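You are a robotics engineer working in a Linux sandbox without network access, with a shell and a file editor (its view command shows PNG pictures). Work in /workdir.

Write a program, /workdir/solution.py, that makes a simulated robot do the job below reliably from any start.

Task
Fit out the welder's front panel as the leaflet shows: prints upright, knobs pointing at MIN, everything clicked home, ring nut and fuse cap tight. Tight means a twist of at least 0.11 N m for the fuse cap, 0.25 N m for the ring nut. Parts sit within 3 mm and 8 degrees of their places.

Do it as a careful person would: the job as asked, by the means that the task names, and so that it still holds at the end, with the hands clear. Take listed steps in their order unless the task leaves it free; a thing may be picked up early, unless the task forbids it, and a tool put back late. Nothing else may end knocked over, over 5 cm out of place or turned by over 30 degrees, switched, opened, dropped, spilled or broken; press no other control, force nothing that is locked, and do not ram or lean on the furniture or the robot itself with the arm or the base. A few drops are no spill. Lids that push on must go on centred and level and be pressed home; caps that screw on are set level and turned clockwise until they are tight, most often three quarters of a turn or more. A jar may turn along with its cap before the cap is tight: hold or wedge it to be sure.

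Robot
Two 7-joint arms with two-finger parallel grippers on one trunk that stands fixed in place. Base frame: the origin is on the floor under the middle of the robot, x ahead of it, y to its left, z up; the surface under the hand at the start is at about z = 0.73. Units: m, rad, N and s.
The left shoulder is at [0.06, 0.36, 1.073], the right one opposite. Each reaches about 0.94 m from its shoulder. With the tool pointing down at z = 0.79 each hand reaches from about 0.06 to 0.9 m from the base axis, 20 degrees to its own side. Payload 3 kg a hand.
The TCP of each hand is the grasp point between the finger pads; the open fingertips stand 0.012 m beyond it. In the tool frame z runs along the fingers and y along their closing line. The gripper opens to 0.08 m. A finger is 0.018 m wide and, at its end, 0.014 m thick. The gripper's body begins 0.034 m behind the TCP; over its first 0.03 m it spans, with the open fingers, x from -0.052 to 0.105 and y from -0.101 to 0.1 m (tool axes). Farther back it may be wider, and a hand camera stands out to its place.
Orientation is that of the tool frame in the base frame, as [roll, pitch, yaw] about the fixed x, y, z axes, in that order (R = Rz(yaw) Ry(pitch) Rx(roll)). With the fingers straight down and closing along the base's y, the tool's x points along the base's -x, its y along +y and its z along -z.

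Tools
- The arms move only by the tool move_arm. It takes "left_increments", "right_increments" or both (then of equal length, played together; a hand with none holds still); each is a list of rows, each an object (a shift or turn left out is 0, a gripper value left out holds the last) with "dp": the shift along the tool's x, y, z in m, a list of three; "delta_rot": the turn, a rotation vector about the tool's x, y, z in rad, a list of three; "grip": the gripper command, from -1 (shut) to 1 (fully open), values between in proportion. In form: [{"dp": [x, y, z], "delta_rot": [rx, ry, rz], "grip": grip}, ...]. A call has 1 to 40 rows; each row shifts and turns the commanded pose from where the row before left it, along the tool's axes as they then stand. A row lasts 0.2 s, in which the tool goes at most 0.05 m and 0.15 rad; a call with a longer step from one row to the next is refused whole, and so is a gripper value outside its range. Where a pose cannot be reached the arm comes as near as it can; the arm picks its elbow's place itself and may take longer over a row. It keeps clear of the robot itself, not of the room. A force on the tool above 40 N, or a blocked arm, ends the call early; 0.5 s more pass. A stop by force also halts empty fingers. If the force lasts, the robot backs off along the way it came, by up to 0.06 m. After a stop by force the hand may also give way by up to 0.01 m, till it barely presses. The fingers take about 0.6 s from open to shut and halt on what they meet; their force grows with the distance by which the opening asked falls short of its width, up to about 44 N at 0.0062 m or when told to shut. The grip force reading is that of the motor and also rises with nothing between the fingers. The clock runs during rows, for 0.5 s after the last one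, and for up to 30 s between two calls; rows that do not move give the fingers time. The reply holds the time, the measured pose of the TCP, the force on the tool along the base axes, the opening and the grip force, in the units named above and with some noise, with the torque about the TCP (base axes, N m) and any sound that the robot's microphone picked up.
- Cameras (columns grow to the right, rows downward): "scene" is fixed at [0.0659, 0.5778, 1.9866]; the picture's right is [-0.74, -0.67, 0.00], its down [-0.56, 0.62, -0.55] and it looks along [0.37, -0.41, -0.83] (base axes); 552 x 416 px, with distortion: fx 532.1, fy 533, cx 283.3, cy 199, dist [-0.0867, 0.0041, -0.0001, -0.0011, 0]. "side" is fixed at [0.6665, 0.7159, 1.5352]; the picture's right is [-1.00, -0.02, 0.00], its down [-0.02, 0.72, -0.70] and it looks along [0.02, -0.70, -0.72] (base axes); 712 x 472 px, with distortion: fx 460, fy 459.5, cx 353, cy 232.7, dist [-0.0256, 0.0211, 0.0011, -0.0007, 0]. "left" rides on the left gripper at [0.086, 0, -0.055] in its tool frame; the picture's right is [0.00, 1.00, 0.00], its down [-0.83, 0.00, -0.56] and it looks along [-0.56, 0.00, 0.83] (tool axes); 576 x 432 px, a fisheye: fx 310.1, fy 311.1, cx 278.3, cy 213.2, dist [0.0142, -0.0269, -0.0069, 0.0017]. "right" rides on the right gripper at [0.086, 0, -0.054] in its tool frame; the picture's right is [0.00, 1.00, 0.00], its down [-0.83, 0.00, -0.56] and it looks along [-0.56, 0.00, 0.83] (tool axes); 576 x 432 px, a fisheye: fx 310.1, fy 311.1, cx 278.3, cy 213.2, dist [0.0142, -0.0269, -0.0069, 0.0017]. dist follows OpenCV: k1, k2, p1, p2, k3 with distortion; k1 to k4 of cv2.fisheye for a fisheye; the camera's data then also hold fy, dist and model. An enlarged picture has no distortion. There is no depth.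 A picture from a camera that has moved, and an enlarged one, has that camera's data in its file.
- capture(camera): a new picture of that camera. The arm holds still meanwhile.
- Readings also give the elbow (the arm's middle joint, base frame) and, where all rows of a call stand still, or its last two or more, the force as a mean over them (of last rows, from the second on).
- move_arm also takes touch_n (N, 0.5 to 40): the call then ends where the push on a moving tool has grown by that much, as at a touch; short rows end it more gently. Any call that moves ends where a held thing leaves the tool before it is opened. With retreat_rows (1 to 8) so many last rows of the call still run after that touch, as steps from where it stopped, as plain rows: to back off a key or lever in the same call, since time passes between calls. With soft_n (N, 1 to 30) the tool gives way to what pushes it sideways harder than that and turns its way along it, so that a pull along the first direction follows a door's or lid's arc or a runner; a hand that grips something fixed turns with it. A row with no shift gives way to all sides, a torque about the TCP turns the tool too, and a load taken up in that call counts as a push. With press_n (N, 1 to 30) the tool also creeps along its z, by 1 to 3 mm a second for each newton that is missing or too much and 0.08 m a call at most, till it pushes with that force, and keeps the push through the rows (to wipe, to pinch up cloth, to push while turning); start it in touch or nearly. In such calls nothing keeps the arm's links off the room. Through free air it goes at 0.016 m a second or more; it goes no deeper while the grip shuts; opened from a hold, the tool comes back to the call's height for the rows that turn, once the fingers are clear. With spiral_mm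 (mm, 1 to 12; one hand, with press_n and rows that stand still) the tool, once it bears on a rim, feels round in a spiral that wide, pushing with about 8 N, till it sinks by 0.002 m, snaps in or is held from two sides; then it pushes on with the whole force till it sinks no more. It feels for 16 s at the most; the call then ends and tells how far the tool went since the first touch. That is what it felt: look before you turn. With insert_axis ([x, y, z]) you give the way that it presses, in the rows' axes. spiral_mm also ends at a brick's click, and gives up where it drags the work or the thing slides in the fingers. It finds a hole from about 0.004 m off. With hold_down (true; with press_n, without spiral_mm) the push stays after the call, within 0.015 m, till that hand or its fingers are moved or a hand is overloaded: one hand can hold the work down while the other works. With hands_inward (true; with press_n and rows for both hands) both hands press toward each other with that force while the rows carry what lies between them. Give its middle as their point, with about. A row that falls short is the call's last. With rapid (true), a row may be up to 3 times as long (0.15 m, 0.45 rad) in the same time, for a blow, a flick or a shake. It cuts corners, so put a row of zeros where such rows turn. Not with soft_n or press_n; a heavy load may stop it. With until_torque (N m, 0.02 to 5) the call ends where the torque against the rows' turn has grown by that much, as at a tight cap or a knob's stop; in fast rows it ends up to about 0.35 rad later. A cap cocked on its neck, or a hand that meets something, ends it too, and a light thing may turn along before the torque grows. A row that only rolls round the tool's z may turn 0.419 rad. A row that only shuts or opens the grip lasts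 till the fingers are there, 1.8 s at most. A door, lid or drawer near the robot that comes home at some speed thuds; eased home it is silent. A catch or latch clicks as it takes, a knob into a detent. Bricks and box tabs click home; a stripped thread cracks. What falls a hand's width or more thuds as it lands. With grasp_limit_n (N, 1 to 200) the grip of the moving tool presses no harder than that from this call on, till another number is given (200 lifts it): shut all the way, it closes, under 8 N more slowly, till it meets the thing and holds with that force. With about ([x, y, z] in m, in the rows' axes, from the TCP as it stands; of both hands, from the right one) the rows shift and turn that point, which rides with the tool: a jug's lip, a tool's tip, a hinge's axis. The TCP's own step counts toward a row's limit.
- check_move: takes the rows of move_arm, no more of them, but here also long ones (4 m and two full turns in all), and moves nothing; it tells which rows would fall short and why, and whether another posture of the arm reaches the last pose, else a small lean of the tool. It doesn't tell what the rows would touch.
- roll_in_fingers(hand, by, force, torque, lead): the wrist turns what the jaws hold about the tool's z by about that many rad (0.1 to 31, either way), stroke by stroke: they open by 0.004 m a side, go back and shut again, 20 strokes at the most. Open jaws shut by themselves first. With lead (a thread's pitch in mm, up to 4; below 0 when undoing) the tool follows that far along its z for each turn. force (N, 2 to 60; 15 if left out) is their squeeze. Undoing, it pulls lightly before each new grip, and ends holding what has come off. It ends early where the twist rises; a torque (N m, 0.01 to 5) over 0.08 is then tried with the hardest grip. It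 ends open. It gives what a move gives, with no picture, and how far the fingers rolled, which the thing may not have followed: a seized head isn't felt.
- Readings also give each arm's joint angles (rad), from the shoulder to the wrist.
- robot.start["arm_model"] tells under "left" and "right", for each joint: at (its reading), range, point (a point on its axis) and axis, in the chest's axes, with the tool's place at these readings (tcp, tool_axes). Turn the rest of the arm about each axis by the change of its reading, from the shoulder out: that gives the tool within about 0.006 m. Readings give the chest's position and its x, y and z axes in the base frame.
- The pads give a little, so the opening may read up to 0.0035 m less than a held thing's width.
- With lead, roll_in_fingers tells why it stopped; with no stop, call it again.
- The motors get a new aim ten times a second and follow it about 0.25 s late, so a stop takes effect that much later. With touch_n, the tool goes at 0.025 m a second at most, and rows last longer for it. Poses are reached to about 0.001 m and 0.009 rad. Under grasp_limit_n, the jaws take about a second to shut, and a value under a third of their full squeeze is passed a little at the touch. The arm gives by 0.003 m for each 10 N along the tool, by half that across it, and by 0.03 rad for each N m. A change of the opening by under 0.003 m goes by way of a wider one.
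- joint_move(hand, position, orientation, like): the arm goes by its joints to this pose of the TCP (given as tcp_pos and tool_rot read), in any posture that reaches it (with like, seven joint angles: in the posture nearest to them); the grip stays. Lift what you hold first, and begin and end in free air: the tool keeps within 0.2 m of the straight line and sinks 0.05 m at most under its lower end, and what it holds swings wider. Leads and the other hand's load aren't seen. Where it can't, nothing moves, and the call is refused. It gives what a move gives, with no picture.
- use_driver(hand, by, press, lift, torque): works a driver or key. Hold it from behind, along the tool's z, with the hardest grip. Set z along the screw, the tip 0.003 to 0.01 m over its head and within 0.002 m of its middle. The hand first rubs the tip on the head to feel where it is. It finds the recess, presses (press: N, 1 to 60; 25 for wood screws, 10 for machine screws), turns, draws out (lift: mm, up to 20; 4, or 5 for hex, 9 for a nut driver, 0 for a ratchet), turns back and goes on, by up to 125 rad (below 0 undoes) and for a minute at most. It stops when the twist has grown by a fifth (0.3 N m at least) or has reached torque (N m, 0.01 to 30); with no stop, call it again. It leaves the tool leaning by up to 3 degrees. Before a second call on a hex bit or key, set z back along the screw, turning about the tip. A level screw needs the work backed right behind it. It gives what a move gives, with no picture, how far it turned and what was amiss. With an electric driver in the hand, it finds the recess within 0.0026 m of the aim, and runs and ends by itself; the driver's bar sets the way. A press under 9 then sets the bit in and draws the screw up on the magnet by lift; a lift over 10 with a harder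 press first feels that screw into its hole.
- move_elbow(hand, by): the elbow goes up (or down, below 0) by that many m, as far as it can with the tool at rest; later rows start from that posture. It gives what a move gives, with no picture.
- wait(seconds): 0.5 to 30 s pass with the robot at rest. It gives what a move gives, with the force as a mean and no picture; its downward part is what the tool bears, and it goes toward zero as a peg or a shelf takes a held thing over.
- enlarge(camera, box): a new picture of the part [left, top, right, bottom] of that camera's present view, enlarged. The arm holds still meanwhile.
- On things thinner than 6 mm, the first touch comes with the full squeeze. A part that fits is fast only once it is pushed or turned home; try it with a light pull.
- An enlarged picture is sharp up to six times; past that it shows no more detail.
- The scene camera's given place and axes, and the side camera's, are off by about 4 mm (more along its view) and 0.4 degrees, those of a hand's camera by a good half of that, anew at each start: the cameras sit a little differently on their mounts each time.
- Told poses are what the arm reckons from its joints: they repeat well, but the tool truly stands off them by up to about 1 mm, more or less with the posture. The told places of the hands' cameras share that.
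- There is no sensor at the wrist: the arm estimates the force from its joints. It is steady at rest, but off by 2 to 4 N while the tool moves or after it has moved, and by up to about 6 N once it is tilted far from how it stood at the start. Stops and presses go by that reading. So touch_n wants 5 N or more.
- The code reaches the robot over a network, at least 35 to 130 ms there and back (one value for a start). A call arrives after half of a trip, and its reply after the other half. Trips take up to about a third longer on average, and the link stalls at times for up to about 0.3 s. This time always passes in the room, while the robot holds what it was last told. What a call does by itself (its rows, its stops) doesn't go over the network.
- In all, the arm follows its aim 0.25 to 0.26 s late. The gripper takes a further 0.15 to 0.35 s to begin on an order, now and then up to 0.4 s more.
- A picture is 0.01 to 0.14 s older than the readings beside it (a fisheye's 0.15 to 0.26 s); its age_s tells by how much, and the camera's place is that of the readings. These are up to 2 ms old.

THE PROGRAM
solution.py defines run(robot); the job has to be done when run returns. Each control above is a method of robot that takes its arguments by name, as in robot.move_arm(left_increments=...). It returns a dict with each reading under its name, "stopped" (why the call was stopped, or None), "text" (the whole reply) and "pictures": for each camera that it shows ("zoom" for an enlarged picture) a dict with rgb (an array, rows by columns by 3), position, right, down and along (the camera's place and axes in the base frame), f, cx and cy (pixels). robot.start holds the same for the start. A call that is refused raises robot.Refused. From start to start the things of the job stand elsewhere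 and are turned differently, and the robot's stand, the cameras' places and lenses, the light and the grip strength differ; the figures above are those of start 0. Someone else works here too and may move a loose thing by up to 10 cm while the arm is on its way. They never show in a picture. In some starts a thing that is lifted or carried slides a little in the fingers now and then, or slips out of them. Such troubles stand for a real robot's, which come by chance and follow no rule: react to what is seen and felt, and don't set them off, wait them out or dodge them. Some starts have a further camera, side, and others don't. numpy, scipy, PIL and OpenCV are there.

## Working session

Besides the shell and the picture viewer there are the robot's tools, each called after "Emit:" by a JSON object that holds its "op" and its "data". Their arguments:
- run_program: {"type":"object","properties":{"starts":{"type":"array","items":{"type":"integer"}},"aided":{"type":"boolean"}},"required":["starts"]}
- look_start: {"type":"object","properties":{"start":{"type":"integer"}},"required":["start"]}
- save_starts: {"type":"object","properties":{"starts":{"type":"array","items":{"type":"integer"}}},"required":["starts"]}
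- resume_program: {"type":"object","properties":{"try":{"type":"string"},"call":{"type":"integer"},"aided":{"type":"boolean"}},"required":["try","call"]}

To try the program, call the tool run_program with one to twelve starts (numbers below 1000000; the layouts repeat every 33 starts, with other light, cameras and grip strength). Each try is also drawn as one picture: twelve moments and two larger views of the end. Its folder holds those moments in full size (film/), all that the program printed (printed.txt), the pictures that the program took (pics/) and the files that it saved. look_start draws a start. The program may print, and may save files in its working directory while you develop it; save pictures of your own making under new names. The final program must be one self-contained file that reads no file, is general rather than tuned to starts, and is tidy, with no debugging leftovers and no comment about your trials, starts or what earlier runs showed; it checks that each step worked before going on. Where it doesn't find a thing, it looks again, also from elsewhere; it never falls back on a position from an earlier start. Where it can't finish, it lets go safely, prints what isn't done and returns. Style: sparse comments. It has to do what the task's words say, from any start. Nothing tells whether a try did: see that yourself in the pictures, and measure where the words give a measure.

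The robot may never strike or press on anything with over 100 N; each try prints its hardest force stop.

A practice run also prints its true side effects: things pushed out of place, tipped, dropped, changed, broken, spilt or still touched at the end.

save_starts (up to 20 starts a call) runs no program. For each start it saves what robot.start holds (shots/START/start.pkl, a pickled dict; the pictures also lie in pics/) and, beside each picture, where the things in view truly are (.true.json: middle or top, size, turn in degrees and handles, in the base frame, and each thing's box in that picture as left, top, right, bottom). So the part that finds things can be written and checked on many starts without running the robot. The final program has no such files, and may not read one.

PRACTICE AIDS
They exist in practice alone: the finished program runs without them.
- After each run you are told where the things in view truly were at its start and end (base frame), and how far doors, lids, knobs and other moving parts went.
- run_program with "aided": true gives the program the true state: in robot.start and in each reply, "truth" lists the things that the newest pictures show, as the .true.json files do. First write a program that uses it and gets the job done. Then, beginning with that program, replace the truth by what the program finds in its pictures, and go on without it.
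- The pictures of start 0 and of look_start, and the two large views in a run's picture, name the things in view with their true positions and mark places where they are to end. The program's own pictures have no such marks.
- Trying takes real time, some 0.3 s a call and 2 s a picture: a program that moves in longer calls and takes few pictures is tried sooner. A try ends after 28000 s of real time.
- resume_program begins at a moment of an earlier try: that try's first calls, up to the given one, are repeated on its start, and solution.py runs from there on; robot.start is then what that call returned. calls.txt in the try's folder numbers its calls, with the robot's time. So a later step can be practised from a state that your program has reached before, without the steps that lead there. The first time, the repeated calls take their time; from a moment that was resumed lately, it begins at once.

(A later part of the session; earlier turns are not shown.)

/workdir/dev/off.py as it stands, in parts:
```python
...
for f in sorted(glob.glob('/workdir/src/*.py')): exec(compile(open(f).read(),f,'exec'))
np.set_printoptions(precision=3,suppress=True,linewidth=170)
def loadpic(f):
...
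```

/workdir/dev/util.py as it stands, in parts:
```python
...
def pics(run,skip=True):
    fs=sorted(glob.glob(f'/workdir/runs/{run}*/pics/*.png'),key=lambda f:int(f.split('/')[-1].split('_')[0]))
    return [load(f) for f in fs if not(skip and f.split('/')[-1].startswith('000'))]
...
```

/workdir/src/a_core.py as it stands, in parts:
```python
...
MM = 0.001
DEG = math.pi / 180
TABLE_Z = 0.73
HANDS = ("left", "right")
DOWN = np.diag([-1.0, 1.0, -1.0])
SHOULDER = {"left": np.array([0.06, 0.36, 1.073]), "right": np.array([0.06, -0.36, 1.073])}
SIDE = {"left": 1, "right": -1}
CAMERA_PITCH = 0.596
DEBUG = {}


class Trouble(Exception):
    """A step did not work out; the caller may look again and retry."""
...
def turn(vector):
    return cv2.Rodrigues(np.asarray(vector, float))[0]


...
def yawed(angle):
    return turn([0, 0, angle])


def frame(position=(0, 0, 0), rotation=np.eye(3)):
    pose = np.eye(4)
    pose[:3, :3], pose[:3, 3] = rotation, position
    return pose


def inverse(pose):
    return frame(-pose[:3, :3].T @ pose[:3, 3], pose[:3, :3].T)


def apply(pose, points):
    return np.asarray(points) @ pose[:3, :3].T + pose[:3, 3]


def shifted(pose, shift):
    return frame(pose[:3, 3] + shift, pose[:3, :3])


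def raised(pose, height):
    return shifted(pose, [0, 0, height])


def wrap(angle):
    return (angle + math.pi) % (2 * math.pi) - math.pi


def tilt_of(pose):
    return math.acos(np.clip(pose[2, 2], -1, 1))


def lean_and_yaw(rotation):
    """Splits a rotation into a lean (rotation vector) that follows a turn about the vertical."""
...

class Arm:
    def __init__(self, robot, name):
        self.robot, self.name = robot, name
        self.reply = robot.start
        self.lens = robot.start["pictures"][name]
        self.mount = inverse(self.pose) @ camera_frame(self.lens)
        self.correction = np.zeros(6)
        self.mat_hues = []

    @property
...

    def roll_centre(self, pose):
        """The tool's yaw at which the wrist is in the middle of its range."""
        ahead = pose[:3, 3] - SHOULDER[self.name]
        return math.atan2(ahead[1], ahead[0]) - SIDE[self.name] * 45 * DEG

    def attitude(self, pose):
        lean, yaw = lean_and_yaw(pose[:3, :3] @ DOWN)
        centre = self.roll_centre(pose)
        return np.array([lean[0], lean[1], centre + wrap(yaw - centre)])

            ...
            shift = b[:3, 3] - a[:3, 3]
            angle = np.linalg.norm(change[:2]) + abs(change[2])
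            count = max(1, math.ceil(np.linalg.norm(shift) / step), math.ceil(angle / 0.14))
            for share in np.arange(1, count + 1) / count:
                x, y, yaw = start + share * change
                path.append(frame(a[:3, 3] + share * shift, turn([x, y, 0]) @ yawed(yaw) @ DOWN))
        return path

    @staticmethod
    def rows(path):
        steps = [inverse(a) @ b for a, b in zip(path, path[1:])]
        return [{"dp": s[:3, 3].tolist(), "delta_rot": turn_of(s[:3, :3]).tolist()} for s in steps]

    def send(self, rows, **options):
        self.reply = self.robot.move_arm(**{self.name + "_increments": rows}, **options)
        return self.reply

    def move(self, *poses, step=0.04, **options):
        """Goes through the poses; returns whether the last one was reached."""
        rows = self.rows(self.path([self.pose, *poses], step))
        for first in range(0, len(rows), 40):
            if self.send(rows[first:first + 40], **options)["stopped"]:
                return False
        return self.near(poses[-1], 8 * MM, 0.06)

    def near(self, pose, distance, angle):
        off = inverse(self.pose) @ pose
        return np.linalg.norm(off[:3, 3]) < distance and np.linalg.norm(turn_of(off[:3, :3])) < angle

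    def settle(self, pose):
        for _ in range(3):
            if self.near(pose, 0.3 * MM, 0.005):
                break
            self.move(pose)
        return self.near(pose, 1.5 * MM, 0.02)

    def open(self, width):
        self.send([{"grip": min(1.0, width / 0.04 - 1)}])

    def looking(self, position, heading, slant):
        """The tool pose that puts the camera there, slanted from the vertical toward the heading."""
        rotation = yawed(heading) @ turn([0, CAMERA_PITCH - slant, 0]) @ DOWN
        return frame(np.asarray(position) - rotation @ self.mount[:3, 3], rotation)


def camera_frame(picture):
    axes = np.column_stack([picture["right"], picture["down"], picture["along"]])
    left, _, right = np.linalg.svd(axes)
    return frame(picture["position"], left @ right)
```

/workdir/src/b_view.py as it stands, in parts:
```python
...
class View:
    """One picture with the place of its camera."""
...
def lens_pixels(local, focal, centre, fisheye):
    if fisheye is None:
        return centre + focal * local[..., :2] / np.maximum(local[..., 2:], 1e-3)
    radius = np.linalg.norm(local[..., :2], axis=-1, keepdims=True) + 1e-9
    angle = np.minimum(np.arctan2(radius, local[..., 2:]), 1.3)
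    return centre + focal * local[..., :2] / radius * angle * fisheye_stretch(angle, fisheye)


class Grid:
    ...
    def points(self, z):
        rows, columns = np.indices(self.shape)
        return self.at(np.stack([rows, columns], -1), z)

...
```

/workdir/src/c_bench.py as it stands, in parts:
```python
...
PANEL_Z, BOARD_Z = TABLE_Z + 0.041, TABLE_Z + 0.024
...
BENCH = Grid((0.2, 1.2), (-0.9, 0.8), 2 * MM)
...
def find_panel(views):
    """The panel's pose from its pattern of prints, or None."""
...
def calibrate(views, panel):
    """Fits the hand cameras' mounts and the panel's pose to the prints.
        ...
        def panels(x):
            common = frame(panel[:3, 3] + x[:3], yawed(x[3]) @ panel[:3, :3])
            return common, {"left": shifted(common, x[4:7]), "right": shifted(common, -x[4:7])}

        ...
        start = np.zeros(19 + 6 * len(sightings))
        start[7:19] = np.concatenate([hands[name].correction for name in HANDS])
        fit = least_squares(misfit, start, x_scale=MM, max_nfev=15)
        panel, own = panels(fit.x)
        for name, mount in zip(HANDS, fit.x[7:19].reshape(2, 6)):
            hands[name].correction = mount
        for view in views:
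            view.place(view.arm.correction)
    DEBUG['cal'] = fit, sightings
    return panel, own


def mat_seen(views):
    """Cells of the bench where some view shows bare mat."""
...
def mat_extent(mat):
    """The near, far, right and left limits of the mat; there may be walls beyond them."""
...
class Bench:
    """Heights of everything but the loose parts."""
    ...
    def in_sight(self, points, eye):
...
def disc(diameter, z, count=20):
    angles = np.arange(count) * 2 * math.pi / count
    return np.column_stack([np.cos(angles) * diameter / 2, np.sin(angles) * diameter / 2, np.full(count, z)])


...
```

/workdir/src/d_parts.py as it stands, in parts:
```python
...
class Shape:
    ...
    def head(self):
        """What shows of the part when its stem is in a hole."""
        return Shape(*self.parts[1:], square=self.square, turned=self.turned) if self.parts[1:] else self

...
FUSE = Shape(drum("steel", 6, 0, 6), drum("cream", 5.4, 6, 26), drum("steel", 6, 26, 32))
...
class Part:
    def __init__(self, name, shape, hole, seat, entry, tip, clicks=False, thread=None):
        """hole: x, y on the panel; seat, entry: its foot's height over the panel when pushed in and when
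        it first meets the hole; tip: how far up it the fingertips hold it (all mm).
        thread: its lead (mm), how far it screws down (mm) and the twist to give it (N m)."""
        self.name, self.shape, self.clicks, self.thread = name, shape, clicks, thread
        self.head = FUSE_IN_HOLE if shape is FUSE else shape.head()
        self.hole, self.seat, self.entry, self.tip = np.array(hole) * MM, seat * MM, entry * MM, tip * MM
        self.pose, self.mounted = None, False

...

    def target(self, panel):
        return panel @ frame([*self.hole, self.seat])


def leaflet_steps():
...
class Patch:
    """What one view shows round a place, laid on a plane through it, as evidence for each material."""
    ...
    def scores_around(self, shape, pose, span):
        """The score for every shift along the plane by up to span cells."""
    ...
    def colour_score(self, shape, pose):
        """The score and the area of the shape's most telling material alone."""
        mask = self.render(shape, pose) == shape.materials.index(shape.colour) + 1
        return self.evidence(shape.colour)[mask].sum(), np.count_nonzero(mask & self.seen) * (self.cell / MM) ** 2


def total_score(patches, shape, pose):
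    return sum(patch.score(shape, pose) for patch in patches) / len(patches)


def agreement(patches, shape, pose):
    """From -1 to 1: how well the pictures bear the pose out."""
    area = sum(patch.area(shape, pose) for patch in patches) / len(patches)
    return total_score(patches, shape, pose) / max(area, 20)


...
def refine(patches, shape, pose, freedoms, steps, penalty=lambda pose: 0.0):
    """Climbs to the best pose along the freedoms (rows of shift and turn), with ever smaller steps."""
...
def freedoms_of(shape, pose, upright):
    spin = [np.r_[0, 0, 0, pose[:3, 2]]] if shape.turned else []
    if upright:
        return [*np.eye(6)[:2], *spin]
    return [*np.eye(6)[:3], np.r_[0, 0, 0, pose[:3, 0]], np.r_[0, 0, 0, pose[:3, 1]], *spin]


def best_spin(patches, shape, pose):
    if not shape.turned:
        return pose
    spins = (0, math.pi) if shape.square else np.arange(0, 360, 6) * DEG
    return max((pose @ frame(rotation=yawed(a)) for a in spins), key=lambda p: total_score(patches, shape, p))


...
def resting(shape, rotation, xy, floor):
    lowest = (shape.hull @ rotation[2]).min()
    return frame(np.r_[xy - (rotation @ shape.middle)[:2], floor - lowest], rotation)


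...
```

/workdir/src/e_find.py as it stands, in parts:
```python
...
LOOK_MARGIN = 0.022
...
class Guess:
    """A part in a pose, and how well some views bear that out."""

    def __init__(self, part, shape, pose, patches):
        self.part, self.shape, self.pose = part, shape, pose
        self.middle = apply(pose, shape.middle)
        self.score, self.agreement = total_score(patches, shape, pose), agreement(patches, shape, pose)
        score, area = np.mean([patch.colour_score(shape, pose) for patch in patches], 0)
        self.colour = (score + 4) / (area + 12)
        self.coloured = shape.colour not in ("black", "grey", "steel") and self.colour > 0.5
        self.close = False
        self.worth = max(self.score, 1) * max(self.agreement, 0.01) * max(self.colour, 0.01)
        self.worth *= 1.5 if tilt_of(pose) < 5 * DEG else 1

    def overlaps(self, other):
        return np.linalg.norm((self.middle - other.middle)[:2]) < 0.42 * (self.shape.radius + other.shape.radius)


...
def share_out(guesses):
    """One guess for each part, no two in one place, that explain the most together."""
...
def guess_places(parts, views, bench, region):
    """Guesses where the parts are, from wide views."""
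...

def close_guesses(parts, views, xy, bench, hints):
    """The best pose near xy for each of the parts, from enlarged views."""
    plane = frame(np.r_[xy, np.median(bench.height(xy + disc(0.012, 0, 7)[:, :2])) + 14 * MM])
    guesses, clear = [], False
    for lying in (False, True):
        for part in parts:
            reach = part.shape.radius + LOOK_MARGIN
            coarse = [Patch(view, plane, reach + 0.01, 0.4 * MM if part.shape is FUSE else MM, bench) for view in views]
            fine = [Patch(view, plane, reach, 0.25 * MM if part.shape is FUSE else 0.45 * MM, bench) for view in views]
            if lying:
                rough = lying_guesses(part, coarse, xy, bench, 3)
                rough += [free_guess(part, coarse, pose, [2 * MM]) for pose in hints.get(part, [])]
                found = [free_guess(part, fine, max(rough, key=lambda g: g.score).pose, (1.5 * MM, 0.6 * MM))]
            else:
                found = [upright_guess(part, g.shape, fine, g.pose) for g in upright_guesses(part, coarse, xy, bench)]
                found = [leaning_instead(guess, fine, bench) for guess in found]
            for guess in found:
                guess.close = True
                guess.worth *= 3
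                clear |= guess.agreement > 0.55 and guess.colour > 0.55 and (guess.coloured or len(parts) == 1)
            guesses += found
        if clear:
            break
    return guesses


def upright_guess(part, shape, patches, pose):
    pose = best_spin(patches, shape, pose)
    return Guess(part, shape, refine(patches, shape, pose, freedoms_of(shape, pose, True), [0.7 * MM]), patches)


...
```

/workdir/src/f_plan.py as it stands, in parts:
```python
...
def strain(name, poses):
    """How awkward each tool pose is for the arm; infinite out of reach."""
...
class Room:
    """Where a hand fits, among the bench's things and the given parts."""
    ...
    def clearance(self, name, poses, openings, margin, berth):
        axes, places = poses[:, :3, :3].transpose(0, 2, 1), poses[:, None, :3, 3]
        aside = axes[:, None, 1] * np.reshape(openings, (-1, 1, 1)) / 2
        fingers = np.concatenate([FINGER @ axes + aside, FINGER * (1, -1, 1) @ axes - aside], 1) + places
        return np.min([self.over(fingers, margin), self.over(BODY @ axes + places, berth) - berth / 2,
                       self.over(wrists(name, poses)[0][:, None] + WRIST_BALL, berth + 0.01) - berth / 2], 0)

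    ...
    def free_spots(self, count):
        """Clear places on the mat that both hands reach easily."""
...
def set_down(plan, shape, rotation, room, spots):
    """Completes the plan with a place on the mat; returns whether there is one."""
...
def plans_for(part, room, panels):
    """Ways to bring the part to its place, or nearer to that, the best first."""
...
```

```bash
cd /workdir; cat > src/g_job.py <<'EOF'


# ---------------------------------------------------------------- the job

TRAVEL_Z = 0.865
HOVER = 0.045


def at_least(pose, z):
    return raised(pose, max(0, z - pose[2, 3]))


def way_up(pose):
    """The steepest way out for fingers that stand beside a part."""
    way = np.array([0, 0, 1]) - pose[2, 1] * pose[:3, 1]
    return way / np.linalg.norm(way)


class Job:
    def __init__(self, robot):
        self.robot = robot
        self.arms = {name: Arm(robot, name) for name in HANDS}
        self.parts = leaflet_steps()
        self.guesses, self.bench, self.panel, self.panels = [], None, None, None

    def room(self, without=None):
        return Room(self.bench, [part for part in self.parts if part is not without])

    # ------------------------------------------------------------ moving

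    def park(self, arm):
        rest = frame((0.33, SIDE[arm.name] * 0.36, 1.05), DOWN)
        if arm.near(rest, 0.02, 0.2):
            return
        if self.bench is None:
            arm.move(at_least(arm.pose, 1.02), rest)
        else:
            self.travel(arm, rest, self.room())

    def use(self, name):
        """That arm, with the other one out of its way."""
        self.park(self.arms[HANDS[1 - HANDS.index(name)]])
        return self.arms[name]

    @staticmethod
    def route(name, start, goal, room):
        """Poses that lead up, across and down to the goal, as clear of everything as can be."""
        def drawn_back(pose):
            return shifted(pose, [min(0, 0.56 - pose[0, 3]), 0, 0])

        best = (np.inf, None)
        for height, detour in itertools.product((TRAVEL_Z, 0.93, 1.03), (False, True)):
            up, over = at_least(start, height), at_least(goal, height)
            way = [up, drawn_back(up), drawn_back(over), over] if detour else [up, over]
            path = np.array(path_through(name, way, 0.02))
            fault = np.maximum(0.03 - room.clearance(name, path, 0.06, 0.014, 0.014), 0).sum()
            fault += 0.05 * np.isinf(strain(name, path)).sum()
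            if fault < best[0] - 0.002:
                best = fault, way
            if not fault:
                break
        return [*best[1], goal]

    def travel(self, arm, goal, room, **options):
        return arm.move(*self.route(arm.name, arm.pose, goal, room), **options)

    def reachable(self, arm, stops, room):
        """Asks the robot whether the arm can follow the routes through the stops."""
        way = [arm.pose]
        for stop in stops:
            way += self.route(arm.name, way[-1], stop, room)
        path = path_through(arm.name, way, 0.5, 0.6)
        try:
            reply = self.robot.check_move(**{arm.name + "_increments": Arm.rows(path)})
        except self.robot.Refused:
            return True
        log('check', arm.name, reply['text'][:230]) if 'fall short' in reply['text'] else None #DEV
        return "fall short" not in reply["text"]

    # ------------------------------------------------------------ looking

    def wide_view(self, arm):
        return View(self.robot.capture(camera=arm.name)["pictures"][arm.name], arm)

    def zoom(self, arm, point, reach):
        """An enlarged view of what lies within reach of the point."""
        lens = arm.lens
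        local = apply(inverse(arm.pose @ arm.mount @ frame(arm.correction[:3], turn(arm.correction[3:]))), point)
        middle = lens_pixels(local, lens["f"], np.array([lens["cx"], lens["cy"]]), lens["dist"])
        size = np.array(lens["rgb"].shape[1::-1])
        half = int(np.clip(lens["f"] * math.atan2(reach, np.linalg.norm(local)), 46, size[1] / 2 - 2))
        column, row = (int(c) for c in np.clip(middle, half, size - half))
        reply = self.robot.enlarge(camera=arm.name, box=[column - half, row - half, column + half, row + half])
        return View(reply["pictures"]["zoom"], arm)

    def vantages(self, arm, point, distances, count, room):
        """Tool poses from which the camera sees the point well, from different sides."""
        poses, rays, costs = [], [], []
        for heading, slant, distance in itertools.product(np.arange(-150, 181, 30) * DEG,
                                                          np.array([10, 24, 38, 50]) * DEG, distances):
            rays.append(yawed(heading) @ (math.sin(slant), 0, -math.cos(slant)))
            poses.append(arm.looking(point - distance * rays[-1], heading, slant))
            hidden = 1 - self.bench.in_sight(point + disc(0.025, -0.004, 8), point - distance * rays[-1]).mean()
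            costs.append(4 * hidden + 8 * (distance - distances[0]) + 0.4 * slant ** 2)
        poses, rays = np.array(poses), np.array(rays)
        costs = costs + 0.5 * strain(arm.name, poses)
        costs[room.clearance(arm.name, poses, 0.08, 0.014, 0.014) < 0.02] = np.inf
        chosen = []
        while len(chosen) < count and np.isfinite(costs.min()):
            chosen.append(costs.argmin())
            costs += 1.5 * np.exp(-np.square(rays - rays[chosen[-1]]).sum(-1) / 0.4)
            costs[chosen[-1]] = np.inf
        return sorted(poses[chosen], key=lambda pose: attitude(arm.name, pose)[2])

    def views_of(self, arm, point, distances, count, reach=None):
        room, views = self.room(), []
        for pose in self.vantages(arm, point, distances, count, room):
            self.travel(arm, pose, room)
            arm.rest()
            views.append(self.zoom(arm, point, reach) if reach else self.wide_view(arm))
        return views

    def sweep(self):
        """Wide views of the whole bench, lane by lane from the middle outward."""
        views = []
        for name in HANDS:
            arm, stations = self.use(name), [(0.43, 14), (0.56, 24), (0.68, 34)]
            self.park(arm)
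            for lane in (0.11, 0.32, 0.53):
                if lane > 0.4:
                    _, _, right, left = mat_extent(mat_seen(views))
                    lane = min(lane, (left if name == "left" else -right) - 0.14)
                    if lane < 0.37:
                        break
                for x, slant in stations:
                    arm.move(arm.looking((x, SIDE[name] * lane, 1.06), 0, slant * DEG))
                    arm.rest()
                    views.append(self.wide_view(arm))
                stations.reverse()
        return views

    def survey(self):
        """Finds the panel, the bench's fixed things and the loose parts."""
        views = self.sweep()
        panel = find_panel(views)
        if panel is None:
            raise Trouble("the panel is not to be seen")
        if self.panel is None:
            self.bench = Bench(views, panel)
            near = [view for name in HANDS[::-1]
                    for view in self.views_of(self.use(name), panel[:3, 3], (0.25, 0.32), 5, 0.14)]
            self.panel, self.panels = calibrate(near, panel)
            for view in views:
                view.place(view.arm.correction)
            log('panel', self.panel[:3, 3], lean_and_yaw(self.panel[:3, :3])[1] / DEG, 'arms', (self.panels['left'] - self.panel)[:3, 3] * 1000, [a.correction * 1000 for a in self.arms.values()]) #DEV
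        self.bench = Bench(views, self.panel)
        self.guesses = []
        self.search(views, ~self.bench.panel)

    def search(self, views, region):
        """Replaces what is known of the region by what the views show."""
        parts = [part for part in self.parts if not part.mounted]
        self.guesses = [guess for guess in self.guesses if not self.bench.height(guess.middle, region)]
        self.guesses += guess_places([part for part in parts if part.shape is not FUSE], views, self.bench, region)
        self.assign()
        log('search', ' '.join(f'{p.name[:2]}{p.name.split()[-1][0]}:' + (describe(p.guess) if p.guess else 'NONE') for p in parts)) #DEV

    def assign(self):
        chosen = share_out([guess for guess in self.guesses if not guess.part.mounted])
        for part in self.parts:
            if not part.mounted:
                part.guess = chosen.get(part)
                part.pose = part.guess and part.guess.pose

    def forget(self, point, radius):
        self.guesses = [guess for guess in self.guesses if np.linalg.norm((guess.middle - point)[:2]) > radius]

    def nearer_hand(self, point):
        return "left" if point[1] > 0 else "right"

    def inspect(self, part, hand=None):
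        """Looks closely at where the part is thought to be, and settles what is there."""
        point, doubtful = part.middle, tilt_of(part.pose) > 0.01 or not part.guess.coloured
        hints = {part: []}
        for guess in sorted(self.guesses, key=lambda guess: -guess.worth):
            if guess.overlaps(part.guess) and guess.worth > 0.15 * part.guess.worth and not guess.part.mounted:
                hints.setdefault(guess.part, []).extend([guess.pose] * (tilt_of(guess.pose) > 0.01))
        reach = max(other.shape.radius for other in hints) + LOOK_MARGIN + 0.008
        arm = self.use(hand or self.nearer_hand(point))
        views = self.views_of(arm, point, (0.21, 0.27, 0.35), 3 if doubtful else 2, reach)
        if not views:
            raise Trouble(f"there is no view of the {part.name}")
        found = close_guesses(list(hints), views, point[:2], self.bench, hints)
        self.forget(point, 0.6 * part.shape.radius)
        self.guesses += [guess for guess in found if guess.agreement > 0.3]
        for guess in found:
            guess.views = views
        self.assign()
        log('inspect', part.name, arm.name, len(views), [g.part.name + ':' + describe(g) for g in found]) #DEV

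    def look_for_fuse(self, part):
        """The fuse is too small for the wide views: the boards are searched enlarged."""
        labels, count = ndimage.label(self.bench.boards)
        for label in sorted(range(1, count + 1), key=lambda label: ndimage.center_of_mass(labels == label)[1]):
            middle = BENCH.at(ndimage.center_of_mass(labels == label), BOARD_Z)
            views = self.views_of(self.use(self.nearer_hand(middle)), middle, (0.33, 0.38), 3, 0.14)
            found = fuse_guesses(part, views, middle, self.bench)
            self.guesses += found
            log('fuse', [describe(g) for g in found]) #DEV
            if any(guess.agreement > 0.4 for guess in found):
                break
        self.assign()

    def look_around(self, point):
        arm = self.use(self.nearer_hand(point))
        views = self.views_of(arm, np.r_[point[:2], TABLE_Z], (0.32, 0.38), 4)
        region = np.linalg.norm(BENCH.points(0)[..., :2] - point[:2], axis=-1) < 0.16
        for part in self.parts:
            if part.mounted:
                region &= np.linalg.norm((BENCH.points(0) - part.middle)[..., :2], axis=-1) > part.shape.radius
        self.search(views, region)

    def find(self, part):
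        """Makes sure of where the part is, searching ever wider if it is not where it was."""
        searches = [lambda: self.look_around(part.last_seen)] if part.last_seen is not None else []
        searches += [lambda: self.look_for_fuse(part)] if part.shape is FUSE else []
        searches += [self.survey] + searches
        while True:
            for _ in range(4):
                if part.guess is None or part.guess.worth < 12 and searches or part.guess.views:
                    break
                plans = plans_for(part, self.room(part), self.panels) if tilt_of(part.pose) < 0.01 else []
                first = part.last_seen is None
                part.last_seen = part.middle if first else part.last_seen
                searches[:0] = [lambda: self.look_around(part.last_seen)] * first
                self.inspect(part, plans[0].hand if plans else None)
            if part.guess is not None and part.guess.views:
                part.last_seen = part.middle
                return
            if not searches:
                raise Trouble(f"the {part.name} is not to be found")
            searches.pop(0)()

    # ------------------------------------------------------------ taking and setting down

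    def choose(self, part):
        room, refused = self.room(part), []
        for plan in plans_for(part, room, self.panels):
            stops = np.array([part.pose @ plan.grip, plan.goal @ plan.hold])
            if any(hand == plan.hand and np.abs(stops - other).max() < 0.3 for hand, other in refused):
                continue
            if self.reachable(self.use(plan.hand), stops, room):
                log('plan', part.name, plan.hand, 'final' if plan.final else 'stage', f'{plan.cost:.1f} pitch {np.arccos(-plan.hold[2, 2]) / DEG:.0f} at', plan.hold[:3, 3] * 1000, f'w {plan.width * 1000:.0f} open {plan.opening * 1000:.0f} rel {plan.release * 1000:.0f} goal', plan.goal[:3, 3], f'tilt {tilt_of(plan.goal) / DEG:.0f}') #DEV
                return plan
            refused.append((plan.hand, stops))
            if len(refused) > 7:
                break
        return None

    def last_look(self, arm, part):
        """From just above the part: it must still be there, and its pose is made more exact."""
        guess = part.guess
        view = self.zoom(arm, part.middle, part.shape.radius + LOOK_MARGIN + 0.004)
        patches = fine_patches(part, [*guess.views, view], part.middle, self.bench)
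        freedoms = freedoms_of(guess.shape, guess.pose, tilt_of(guess.pose) < 0.01)
        pose = refine(patches[-1:] * len(guess.views) + patches[:-1], guess.shape, guess.pose, freedoms, [0.7 * MM])
        alone = refine(patches[-1:], guess.shape, pose, np.eye(6)[:2], [2 * MM])
        log('last look', describe(Guess(part, guess.shape, pose, patches[-1:])), 'moved', (pose - guess.pose)[:3, 3] * 1000, 'alone', (alone - pose)[:3, 3] * 1000) #DEV
        if (agreement(patches[-1:], guess.shape, pose) < 0.4 * guess.agreement
                or np.linalg.norm((alone - guess.pose)[:3, 3]) > 3.5 * MM):
            raise Trouble(f"the {part.name} has moved")
        part.pose = pose

    def take(self, arm, part, plan):
        room = self.room(part)
        grip = part.pose @ plan.grip
        back = way_up(grip)
        self.travel(arm, shifted(grip, HOVER * back), room, opening=plan.opening)
        arm.rest()
        self.last_look(arm, part)
        grip = part.pose @ plan.grip
        arm.settle(shifted(grip, 0.7 * HOVER * back))
        if not arm.ease(grip) or not arm.settle(grip):
            log('blocked', (arm.pose - grip)[:3, 3] * 1000, arm.reply['stopped']) #DEV
            arm.move(shifted(arm.pose, HOVER * back), step=0.01)
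            raise Trouble(f"the fingers do not get to the {part.name}")
        arm.shut(15 if part.shape is FUSE else 200)
        log('grip', f'{arm.opening * 1000:.1f} of {plan.width * 1000:.1f}', arm.reply[arm.name + '_force']) #DEV
        slack = 2 * MM if plan.final else 9 * MM
        if not max(plan.width - 4.5 * MM, 2.5 * MM) < arm.opening < plan.width + slack:
            arm.open(plan.opening)
            arm.move(shifted(arm.pose, HOVER * back), step=0.01)
            raise Trouble(f"the fingers missed the {part.name}")
        self.forget(part.middle, 0.6 * part.shape.radius)
        self.guesses = [guess for guess in self.guesses if guess.part is not part or not guess.views]
        part.pose = part.guess = None
        arm.move(shifted(grip, HOVER * back), step=0.012)
        self.check_held(arm, part)

    @staticmethod
    def check_held(arm, part):
        if arm.reply["stopped"]:
            arm.rest()
        part.last_seen = arm.pose[:3, 3]
        if arm.opening < 2.5 * MM:
            raise Trouble(f"the {part.name} slipped out of the fingers")

    def carry(self, arm, part, goal):
        for _ in range(2):
            arrived = self.travel(arm, goal, self.room())
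            self.check_held(arm, part)
            if arrived:
                return
        raise Trouble(f"the {part.name} cannot be carried there")

    def let_go(self, arm, opening):
        arm.open(opening)
        arm.move(shifted(arm.pose, HOVER * way_up(arm.pose)), step=0.012)

    def put_down(self, arm, part, plan):
        down = plan.goal @ plan.hold
        self.carry(arm, part, raised(down, 0.025))
        arm.ease(raised(down, 0.3 * MM), 6)
        self.check_held(arm, part)
        pose = arm.pose @ inverse(plan.hold)
        log('put down', (arm.pose - down)[:3, 3] * 1000, arm.reply['stopped']) #DEV
        self.let_go(arm, plan.release)
        if tilt_of(pose) < 40 * DEG:
            pose = resting(part.shape, yawed(lean_and_yaw(pose[:3, :3])[1]), pose[:2, 3], TABLE_Z)
        self.guesses += [Guess(other, other.shape, pose) for other in self.parts
                         if other is part or other.twin_of(part) and not other.mounted]
        self.assign()

    # ------------------------------------------------------------ mounting

    def insert(self, arm, part, plan):
        """Feels the part into its hole; returns whether it went all the way."""
        seat = plan.goal @ plan.hold
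        above = raised(seat, part.entry - part.seat + 4 * MM)
        self.carry(arm, part, raised(above, 0.022))
        arm.settle(raised(above, 0.022))
        self.zoom(arm, apply(arm.pose @ inverse(plan.hold), part.shape.middle), part.shape.radius + 0.012) #DEV
        log('in hand', part.name, truth_in_hand(part, arm.pose @ inverse(plan.hold))) #DEV
        for spiral in (3, 6):
            if arm.ease(above):
                arm.settle(above)
            self.check_held(arm, part)
            reply = arm.send([{}] * 10, press_n=25 if part.clicks else 12, spiral_mm=spiral,
                             insert_axis=(-seat[2, :3]).tolist())
            self.check_held(arm, part)
            left = arm.pose[2, 3] - seat[2, 3]
            log('insert', (arm.pose - seat)[:3, 3] * 1000, reply.get('heard'), str(reply['stopped'])[-70:], f'{arm.opening * 1000:.1f}', reply[arm.name + '_force']) #DEV
            if "snap" in str(reply.get("heard")) or left < 2 * MM:
                return True
            arm.move(raised(arm.pose, above[2, 3] + 3 * MM - arm.pose[2, 3]), step=0.008)
        return False

    def screw(self, arm, part):
        lead, _, torque = part.thread
        for _ in range(4):
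            reply = arm.reply = self.robot.roll_in_fingers(hand=arm.name, by=12, force=30, torque=torque, lead=lead)
            log('roll', reply['fingers rolled'], reply['stopped'], reply.get('heard'), arm.pose[:3, 3]) #DEV
            if reply["stopped"]:
                return True
        return False

    def mount(self, arm, part, plan):
        if not self.insert(arm, part, plan):
            raise Trouble(f"the {part.name} does not go in")
        if part.thread:
            self.screw(arm, part)
        self.let_go(arm, max(plan.release, arm.opening + 3.5 * MM) if not part.thread else arm.opening + 3.5 * MM)
        part.pose, part.mounted = raised(plan.goal, -part.thread[1] * MM if part.thread else 0), True
        arm.rest()
        view = self.zoom(arm, part.middle, part.shape.radius + LOOK_MARGIN)
        patches = fine_patches(part, [view], apply(part.pose, part.head.middle), None)
        pose = refine(patches, part.head, best_spin(patches, part.head, part.pose), [np.eye(6)[2], np.eye(6)[5]], [1.5 * MM, 0.5 * MM])
        log('mounted', describe(Guess(part, part.head, pose, patches)), f'dz {(pose - part.pose)[2, 3] * 1000:.1f} yaw {lean_and_yaw(pose[:3, :3] @ self.panel[:3, :3].T)[1] / DEG:.1f}') #DEV
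        self.assign()

    def handle(self, part):
        """Takes the part and mounts it, or brings it to where that will be possible."""
        self.find(part)
        plan = self.choose(part)
        if plan is None:
            raise Trouble(f"there is no way to take the {part.name}")
        arm = self.use(plan.hand)
        try:
            self.take(arm, part, plan)
            (self.mount if plan.final else self.put_down)(arm, part, plan)
        except Trouble:
            if part.pose is None and arm.opening > 2.5 * MM:
                arm.move(raised(arm.pose, 0.02), step=0.01)
                if set_down(plan, part.shape, np.eye(3), self.room(), self.room().free_spots(3)):
                    self.put_down(arm, part, plan)
            elif part.guess is not None:
                part.guess.views = None
            raise

    def fit(self, part):
        for _ in range(7):
            try:
                self.handle(part)
            except Trouble as trouble:
                print(trouble)
            if part.mounted:
                return True
        return False

    def run(self):
        self.survey()
        for part in self.parts:
            if not self.fit(part):
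                print(f"not done: the {part.name}")
        for arm in self.arms.values():
            self.park(arm)


def run(robot):
    robot = Spy(robot) #DEV
    job = Job(robot)
    robot.job = job #DEV
    try: #DEV
        job.run()
    finally: #DEV
        robot.finish() #DEV
EOF
python3 - <<'EOF'
s=open('/workdir/src/a_core.py').read()
a=s.index('    def roll_centre'); b=s.index('    @staticmethod')
s=s[:a]+s[b:]
s=s.replace('''class Arm:
''','''def attitude(name, pose):
    """The tool's lean and yaw, the yaw counted so that it never passes through the wrist's stop."""
    lean, yaw = lean_and_yaw(pose[:3, :3] @ DOWN)
    ahead = pose[:3, 3] - SHOULDER[name]
    centre = math.atan2(ahead[1], ahead[0]) - SIDE[name] * 45 * DEG
    return np.array([lean[0], lean[1], centre + wrap(yaw - centre)])


def path_through(name, poses, step, swing=0.14):
    path = [poses[0]]
    for a, b in zip(poses, poses[1:]):
        start = attitude(name, a)
        change = attitude(name, b) - start
        shift = b[:3, 3] - a[:3, 3]
        angle = np.linalg.norm(change[:2]) + abs(change[2])
        count = math.ceil(max(np.linalg.norm(shift) / step, angle / swing) - 1e-6)
        for share in np.arange(1, count + 1) / max(count, 1):
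            x, y, yaw = start + share * change
            path.append(frame(a[:3, 3] + share * shift, turn([x, y, 0]) @ yawed(yaw) @ DOWN))
    return path


class Arm:
''')
a=s.index('    def move(self'); b=s.index('    def near(')
s=s[:a]+'''    def move(self, *poses, step=0.04, opening=None, **options):
        """Goes through the poses; returns whether the last one was reached."""
        rows = self.rows(path_through(self.name, [self.pose, *poses], step)) or [{}]
        if opening is not None:
            rows[len(rows) // 3]["grip"] = grip_for(opening)
        for first in range(0, len(rows), 40):
            if self.send(rows[first:first + 40], **options)["stopped"]:
                return False
        return self.near(poses[-1], 8 * MM, 0.06)

    def ease(self, pose, force=10):
        """Goes there slowly and stops at a touch; returns whether it got there."""
        self.move(pose, step=0.005, touch_n=force)
        return self.near(pose, 2 * MM, 0.03)

    def rest(self):
        self.send([{}])

'''+s[b:]
s=s.replace('''        self.send([{"grip": min(1.0, width / 0.04 - 1)}])
''','''        self.send([{"grip": grip_for(width)}])

    def shut(self, force):
        self.send([{"grip": -1}], grasp_limit_n=force)
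''')
s=s.replace('''def camera_frame(''','''def grip_for(width):
    return float(min(1.0, width / 0.04 - 1))


def camera_frame(''')
s=s.replace("DEBUG = {}\n","")
open('/workdir/src/a_core.py','w').write(s)

s=open('/workdir/src/c_bench.py').read()
s=s.replace("    DEBUG['cal'] = fit, sightings\n","    DEBUG['cal'] = fit, sightings #DEV\n")
open('/workdir/src/c_bench.py','w').write(s)

s=open('/workdir/src/d_parts.py').read()
s=s.replace("self.pose, self.mounted = None, False","self.pose, self.guess, self.last_seen, self.mounted = None, None, None, False")
s=s.replace('''    def target(self''','''    def twin_of(self, other):
        """Whether the two differ in colour only."""
        return np.array_equal(self.shape.hull, other.shape.hull)

    def target(self''')
open('/workdir/src/d_parts.py','w').write(s)

s=open('/workdir/src/e_find.py').read()
a=s.index('    def __init__(self, part, shape, pose, patches):'); b=s.index('    def overlaps')
s=s[:a]+'''    def __init__(self, part, shape, pose, patches=None):
        self.part, self.shape, self.pose, self.views = part, shape, pose, None
        self.middle = apply(pose, shape.middle)
        self.score, self.agreement, self.colour = 400, 0.6, 0.6
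        if patches:
            self.score, self.agreement = total_score(patches, shape, pose), agreement(patches, shape, pose)
            score, area = np.mean([patch.colour_score(shape, pose) for patch in patches], 0)
            self.colour = (score + 4) / (area + 12)
        self.coloured = shape.colour not in ("black", "grey", "steel") and self.colour > 0.5
        self.worth = max(self.score, 1) * max(self.agreement, 0.01) * max(self.colour, 0.01)
        self.worth *= (1.5 if tilt_of(pose) < 5 * DEG else 1) * (8 if part.shape is FUSE else 1)

'''+s[b:]
s=s.replace('''            fine = [Patch(view, plane, reach, 0.25 * MM if part.shape is FUSE else 0.45 * MM, bench) for view in views]
''','''            fine = fine_patches(part, views, plane[:3, 3], bench)
''').replace("                guess.close = True\n","")
s=s.replace('''def close_guesses(''','''def fine_patches(part, views, point, bench):
    cell = 0.25 * MM if part.shape is FUSE else 0.45 * MM
    return [Patch(view, frame(point), part.shape.radius + LOOK_MARGIN, cell, bench) for view in views]


def fuse_guesses(part, views, middle, bench):
    """The likeliest places of a fuse that stands in a hole of the board round middle."""
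    patches = [Patch(view, frame(raised(frame(middle), 6 * MM)[:3, 3]), 0.135, 0.4 * MM) for view in views]
    span = patches[0].half - 40
    pose = resting(part.head, np.eye(3), middle[:2], BOARD_Z)
    scores = sum(patch.scores_around(part.head, pose, span) for patch in patches)
    guesses = []
    for _ in range(6):
        row, column = np.unravel_index(scores.argmax(), scores.shape)
        scores[max(row - 40, 0):row + 40, max(column - 40, 0):column + 40] = -np.inf
        place = shifted(pose, np.array([column - span, row - span, 0]) * patches[0].cell)
        if bench.height(place[:3, 3], bench.boards):
            guesses.append(upright_guess(part, part.head, fine_patches(part, views, apply(place, part.head.middle), bench), place))
    return guesses


def close_guesses(''')
open('/workdir/src/e_find.py','w').write(s)
EOF
cat > dev/spy.py <<'EOF'


# ---- development only
import time as _time, pickle as _pickle
DEBUG = {}
TRUTH = {}
_LOG = []
_T0 = _time.time()
_SPY = []
_print = print
np.set_printoptions(precision=4, suppress=True, linewidth=200)
def _fmt(a):
    if isinstance(a, np.ndarray): return '[' + ' '.join(f'{x:.1f}' if np.abs(a).max() > 1.3 or a.size > 3 or np.abs(a).max() < .3 and 0 else f'{x:.4g}' for x in np.round(a.ravel(), 4)) + ']'
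    if isinstance(a, (list, tuple)): return '[' + ', '.join(map(_fmt, a)) + ']'
    if isinstance(a, float): return f'{a:.4g}'
    return str(a)
def log(*a):
    _LOG.append(f'#{_SPY[0].n if _SPY else 0} ' + ' '.join(map(_fmt, a)))
    try: open('log.txt', 'a').write(_LOG[-1] + '\n') if _SPY else None
    except Exception: pass
def print(*a, **k):
    log('!!', *a); _print(*a, **k)
def _truth(part):
    return TRUTH.get('panel fuse' if part.name == 'fuse' else part.name)
def describe(g):
    t = _truth(g.part); s = f'{g.agreement * 100:.0f}/{g.colour * 100:.0f}/w{g.worth:.0f}'
    tl = tilt_of(g.pose) / DEG
    m = apply(g.pose, g.part.shape.middle)
    if t is None: return s + f'@{m[0]:.3f},{m[1]:.3f}' + (f',T{tl:.0f}' if tl > .5 else '')
    e = (m - t['centre']) * 1000
    s += f' e{e[0]:.1f},{e[1]:.1f}' + (f',z{e[2]:.1f}' if abs(e[2]) > 1 else '') if np.linalg.norm(e) < 20 else f' FAR@{m[0]:.3f},{m[1]:.3f}'
    if tl > .5 or t['tilt']: s += f" T{tl:.0f}/{t['tilt']}"
    elif g.shape.turned: s += f" y{wrap(lean_and_yaw(g.pose[:3, :3])[1] - t['yaw'] * DEG) / DEG:.1f}"
    return s
def truth_in_hand(part, pose):
    t = _truth(part)
    if t is None: return ''
    return (np.array(t['centre']) - apply(pose, part.shape.middle)) * 1000, 'tilt', t['tilt'], 'yaw', t['yaw']
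class Spy:
    def __init__(s, robot):
        s.r, s.n, s.start, s.Refused, s.pics = robot, 0, robot.start, robot.Refused, []
        _SPY.append(s); s.take(robot.start); s.last = robot.start
    def take(s, r):
        for t in r.get('truth') or []: TRUTH[t['name']] = t
    def __getattr__(s, name):
        f = getattr(s.r, name)
        def call(**k):
            r = f(**k); s.n += 1
            if name in ('capture', 'enlarge'):
                s.take(r); h = k['camera']
                if h in HANDS:
                    a = s.job.arms[h]
                    s.pics.append(dict(n=s.n, hand=h, kind=name, pose=a.pose, opening=a.opening, correction=a.correction.copy(), hues=np.median(a.mat_hues or [MAT_HUES], 0), truth={t['name']: t for t in r.get('truth') or []}))
            elif name != 'check_move':
                s.last = r
                if r.get('heard') and 'spiral_mm' not in k or r['stopped'] and 'spiral_mm' not in k and name == 'move_arm': log('  .', name, r.get('heard'), r['stopped'])
            return r
        return call
    def finish(s):
        job = s.job
        try:
            _pickle.dump(dict(pics=s.pics, panel=job.panel, panels=job.panels, bench={k: (v.astype(np.float16) if k == 'floor' and 0 else v) for k, v in vars(job.bench).items()}), open('data.pkl', 'wb'))
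        except Exception as e: _print('dump', e)
        _print(f"calls {s.n} clock {s.last['clock']:.0f} real {_time.time() - _T0:.0f}")
EOF
cat > dev/build.sh <<'EOF'
#!/bin/bash
# build.sh [final]
cd /workdir
if [ "$1" = final ]; then cat src/*.py | grep -v '#DEV' | python3 -c "
import sys; s=sys.stdin.read(); print(s.replace('    job = Job(robot)\n        job.run()','    Job(robot).run()'),end='')" > solution.py
else cat src/*.py dev/spy.py $2 > solution.py; fi
python3 -m py_compile solution.py && wc -l solution.py
EOF
chmod +x dev/build.sh; dev/build.sh; sed -i "s#^np.set_printoptions(precision=3#exec(open('/workdir/dev/spy.py').read()); print=_print\nnp.set_printoptions(precision=3#" dev/off.py
```

```text
1899 solution.py
```

Emit:
{"op": "run_program", "data": {"starts": [34,36], "aided": true}}

```text
start 34: the program ran to its end; ended at 1531 s after 896 calls; force stops 0; side effects: none; picture: runs/012_start34/film.png
truly, at the start (base frame, m): insulating bush middle [0.529, -0.212, 0.741], turned 168.0 degrees; torch connector middle [0.507, 0.075, 0.748], turned 115.0 degrees; panel fuse middle [0.616, -0.301, 0.75], turned -86.0 degrees; volt meter middle [0.497, 0.232, 0.742], turned 74.0 degrees; amp meter middle [0.777, 0.232, 0.742], turned 91.0 degrees; gas rocker middle [0.86, 0.312, 0.745], turned -166.0 degrees; power rocker middle [0.669, 0.436, 0.745], turned -83.0 degrees; voltage knob middle [0.578, 0.202, 0.763], turned 0.0 degrees; speed knob middle [0.597, 0.263, 0.763], turned -152.0 degrees; ready lens middle [0.554, -0.348, 0.745], turned -33.0 degrees; overheat lens middle [0.432, -0.258, 0.745], turned -111.0 degrees; minus terminal middle [0.432, 0.065, 0.745], turned -46.0 degrees; plus terminal middle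 [0.429, 0.17, 0.745], turned 146.0 degrees; ring nut middle [0.755, -0.338, 0.765], turned 6.0 degrees; fuse cap middle [0.621, -0.372, 0.765], turned -134.0 degrees; torch parts board middle [0.695, -0.326, 0.742], turned -86.0 degrees
truly, at the end (base frame, m): insulating bush middle [0.601, -0.051, 0.777], turned -171.0 degrees; torch connector middle [0.601, -0.051, 0.788], turned -92.0 degrees; volt meter middle [0.726, 0.068, 0.766], turned -90.0 degrees; amp meter middle [0.777, 0.232, 0.742], turned 91.0 degrees; gas rocker middle [0.452, -0.039, 0.745], turned -90.0 degrees; power rocker middle [0.669, 0.436, 0.745], turned -83.0 degrees; voltage knob middle [0.664, 0.068, 0.782], turned -87.0 degrees; speed knob middle [0.664, -0.002, 0.782], turned -91.0 degrees; ready lens middle [0.676, -0.068, 0.769], turned -43.0 degrees; overheat lens middle [0.676, -0.12, 0.769], turned -120.0 degrees; minus terminal middle [0.594, 0.08, 0.768], turned -35.0 degrees; plus terminal middle [0.594, 0.028, 0.768], turned 126.0 degrees; ring nut middle [0.6, -0.052, 0.785], turned -16.0 degrees; fuse cap middle [0.604, -0.124, 0.784], turned 106.0 degrees; relay middle [0.572, 0.534, 0.752], turned -90.0 degrees
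there is no way to take the amp meter
there is no way to take the amp meter
there is no way to take the amp meter
there is no way to take the amp meter
there is no way to take the amp meter
there is no way to take the amp meter
there is no way to take the amp meter
not done: the amp meter
not done: the gas rocker
there is no way to take the power rocker
there is no way to take the power rocker
there is no way to take the power rocker
there is no way to take the power rocker
there is no way to take the power rocker
there is no way to take the power rocker
there is no way to take the power rocker
not done: the power rocker
the fuse has moved
the fuse has moved
the fuse has moved
the fingers do not get to the fuse
the fuse has moved
the fuse has moved
the fingers do not get to the fuse
not done: the fuse
calls 896 clock 1531 real 1901

start 36: the program ran to its end; ended at 1237 s after 813 calls; force stops 0; side effects: none; picture: runs/012_start36/film.png
truly, at the start (base frame, m): insulating bush middle [0.438, -0.261, 0.741], turned -32.0 degrees; torch connector middle [0.573, -0.532, 0.748], turned -155.0 degrees; panel fuse middle [0.589, -0.323, 0.75], turned -94.0 degrees; volt meter middle [0.45, -0.021, 0.742], turned -168.0 degrees; amp meter middle [0.593, 0.402, 0.742], turned -114.0 degrees; gas rocker middle [0.488, 0.044, 0.745], turned -119.0 degrees; power rocker middle [0.791, 0.292, 0.745], turned 175.0 degrees; voltage knob middle [0.578, 0.152, 0.763], turned 0.0 degrees; speed knob middle [0.578, 0.309, 0.763], turned -90.0 degrees; ready lens middle [0.461, -0.197, 0.745], turned 125.0 degrees; overheat lens middle [0.501, -0.276, 0.745], turned 30.0 degrees; minus terminal middle [0.788, 0.11, 0.745], turned -119.0 degrees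; plus terminal middle [0.853, 0.38, 0.745], turned -175.0 degrees; ring nut middle [0.734, -0.366, 0.765], turned -94.0 degrees; fuse cap middle [0.581, -0.43, 0.765], turned -94.0 degrees; control parts board middle [0.65, 0.23, 0.742], turned -90.0 degrees
truly, at the end (base frame, m): insulating bush middle [0.599, -0.102, 0.777], turned -23.0 degrees; torch connector middle [0.599, -0.103, 0.788], turned -88.0 degrees; volt meter middle [0.726, 0.018, 0.766], turned -90.0 degrees; amp meter middle [0.593, 0.402, 0.742], turned -114.0 degrees; gas rocker middle [0.726, -0.118, 0.769], turned -90.0 degrees; power rocker middle [0.726, -0.17, 0.769], turned -90.0 degrees; voltage knob middle [0.664, 0.018, 0.782], turned -90.0 degrees; speed knob middle [0.664, -0.052, 0.782], turned -90.0 degrees; ready lens middle [0.676, -0.118, 0.769], turned 85.0 degrees; overheat lens middle [0.676, -0.17, 0.769], turned -10.0 degrees; minus terminal middle [0.594, 0.03, 0.768], turned -149.0 degrees; plus terminal middle [0.594, -0.022, 0.768], turned 155.0 degrees; ring nut middle [0.734, -0.366, 0.765], turned -94.0 degrees; fuse cap middle [0.604, -0.174, 0.784], turned -69.0 degrees; relay middle [0.572, 0.484, 0.752], turned -90.0 degrees; terminal plug middle [0.572, 0.561, 0.748], turned -90.0 degrees
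there is no way to take the amp meter
there is no way to take the amp meter
there is no way to take the amp meter
there is no way to take the amp meter
there is no way to take the amp meter
there is no way to take the amp meter
there is no way to take the amp meter
not done: the amp meter
the ring nut has moved
the ring nut has moved
the ring nut has moved
the ring nut has moved
the ring nut has moved
the ring nut has moved
the ring nut has moved
not done: the ring nut
the fingers do not get to the fuse
the fuse has moved
the fuse has moved
the fingers do not get to the fuse
the fingers do not get to the fuse
the fuse has moved
the fingers do not get to the fuse
not done: the fuse
calls 813 clock 1236 real 1579
```

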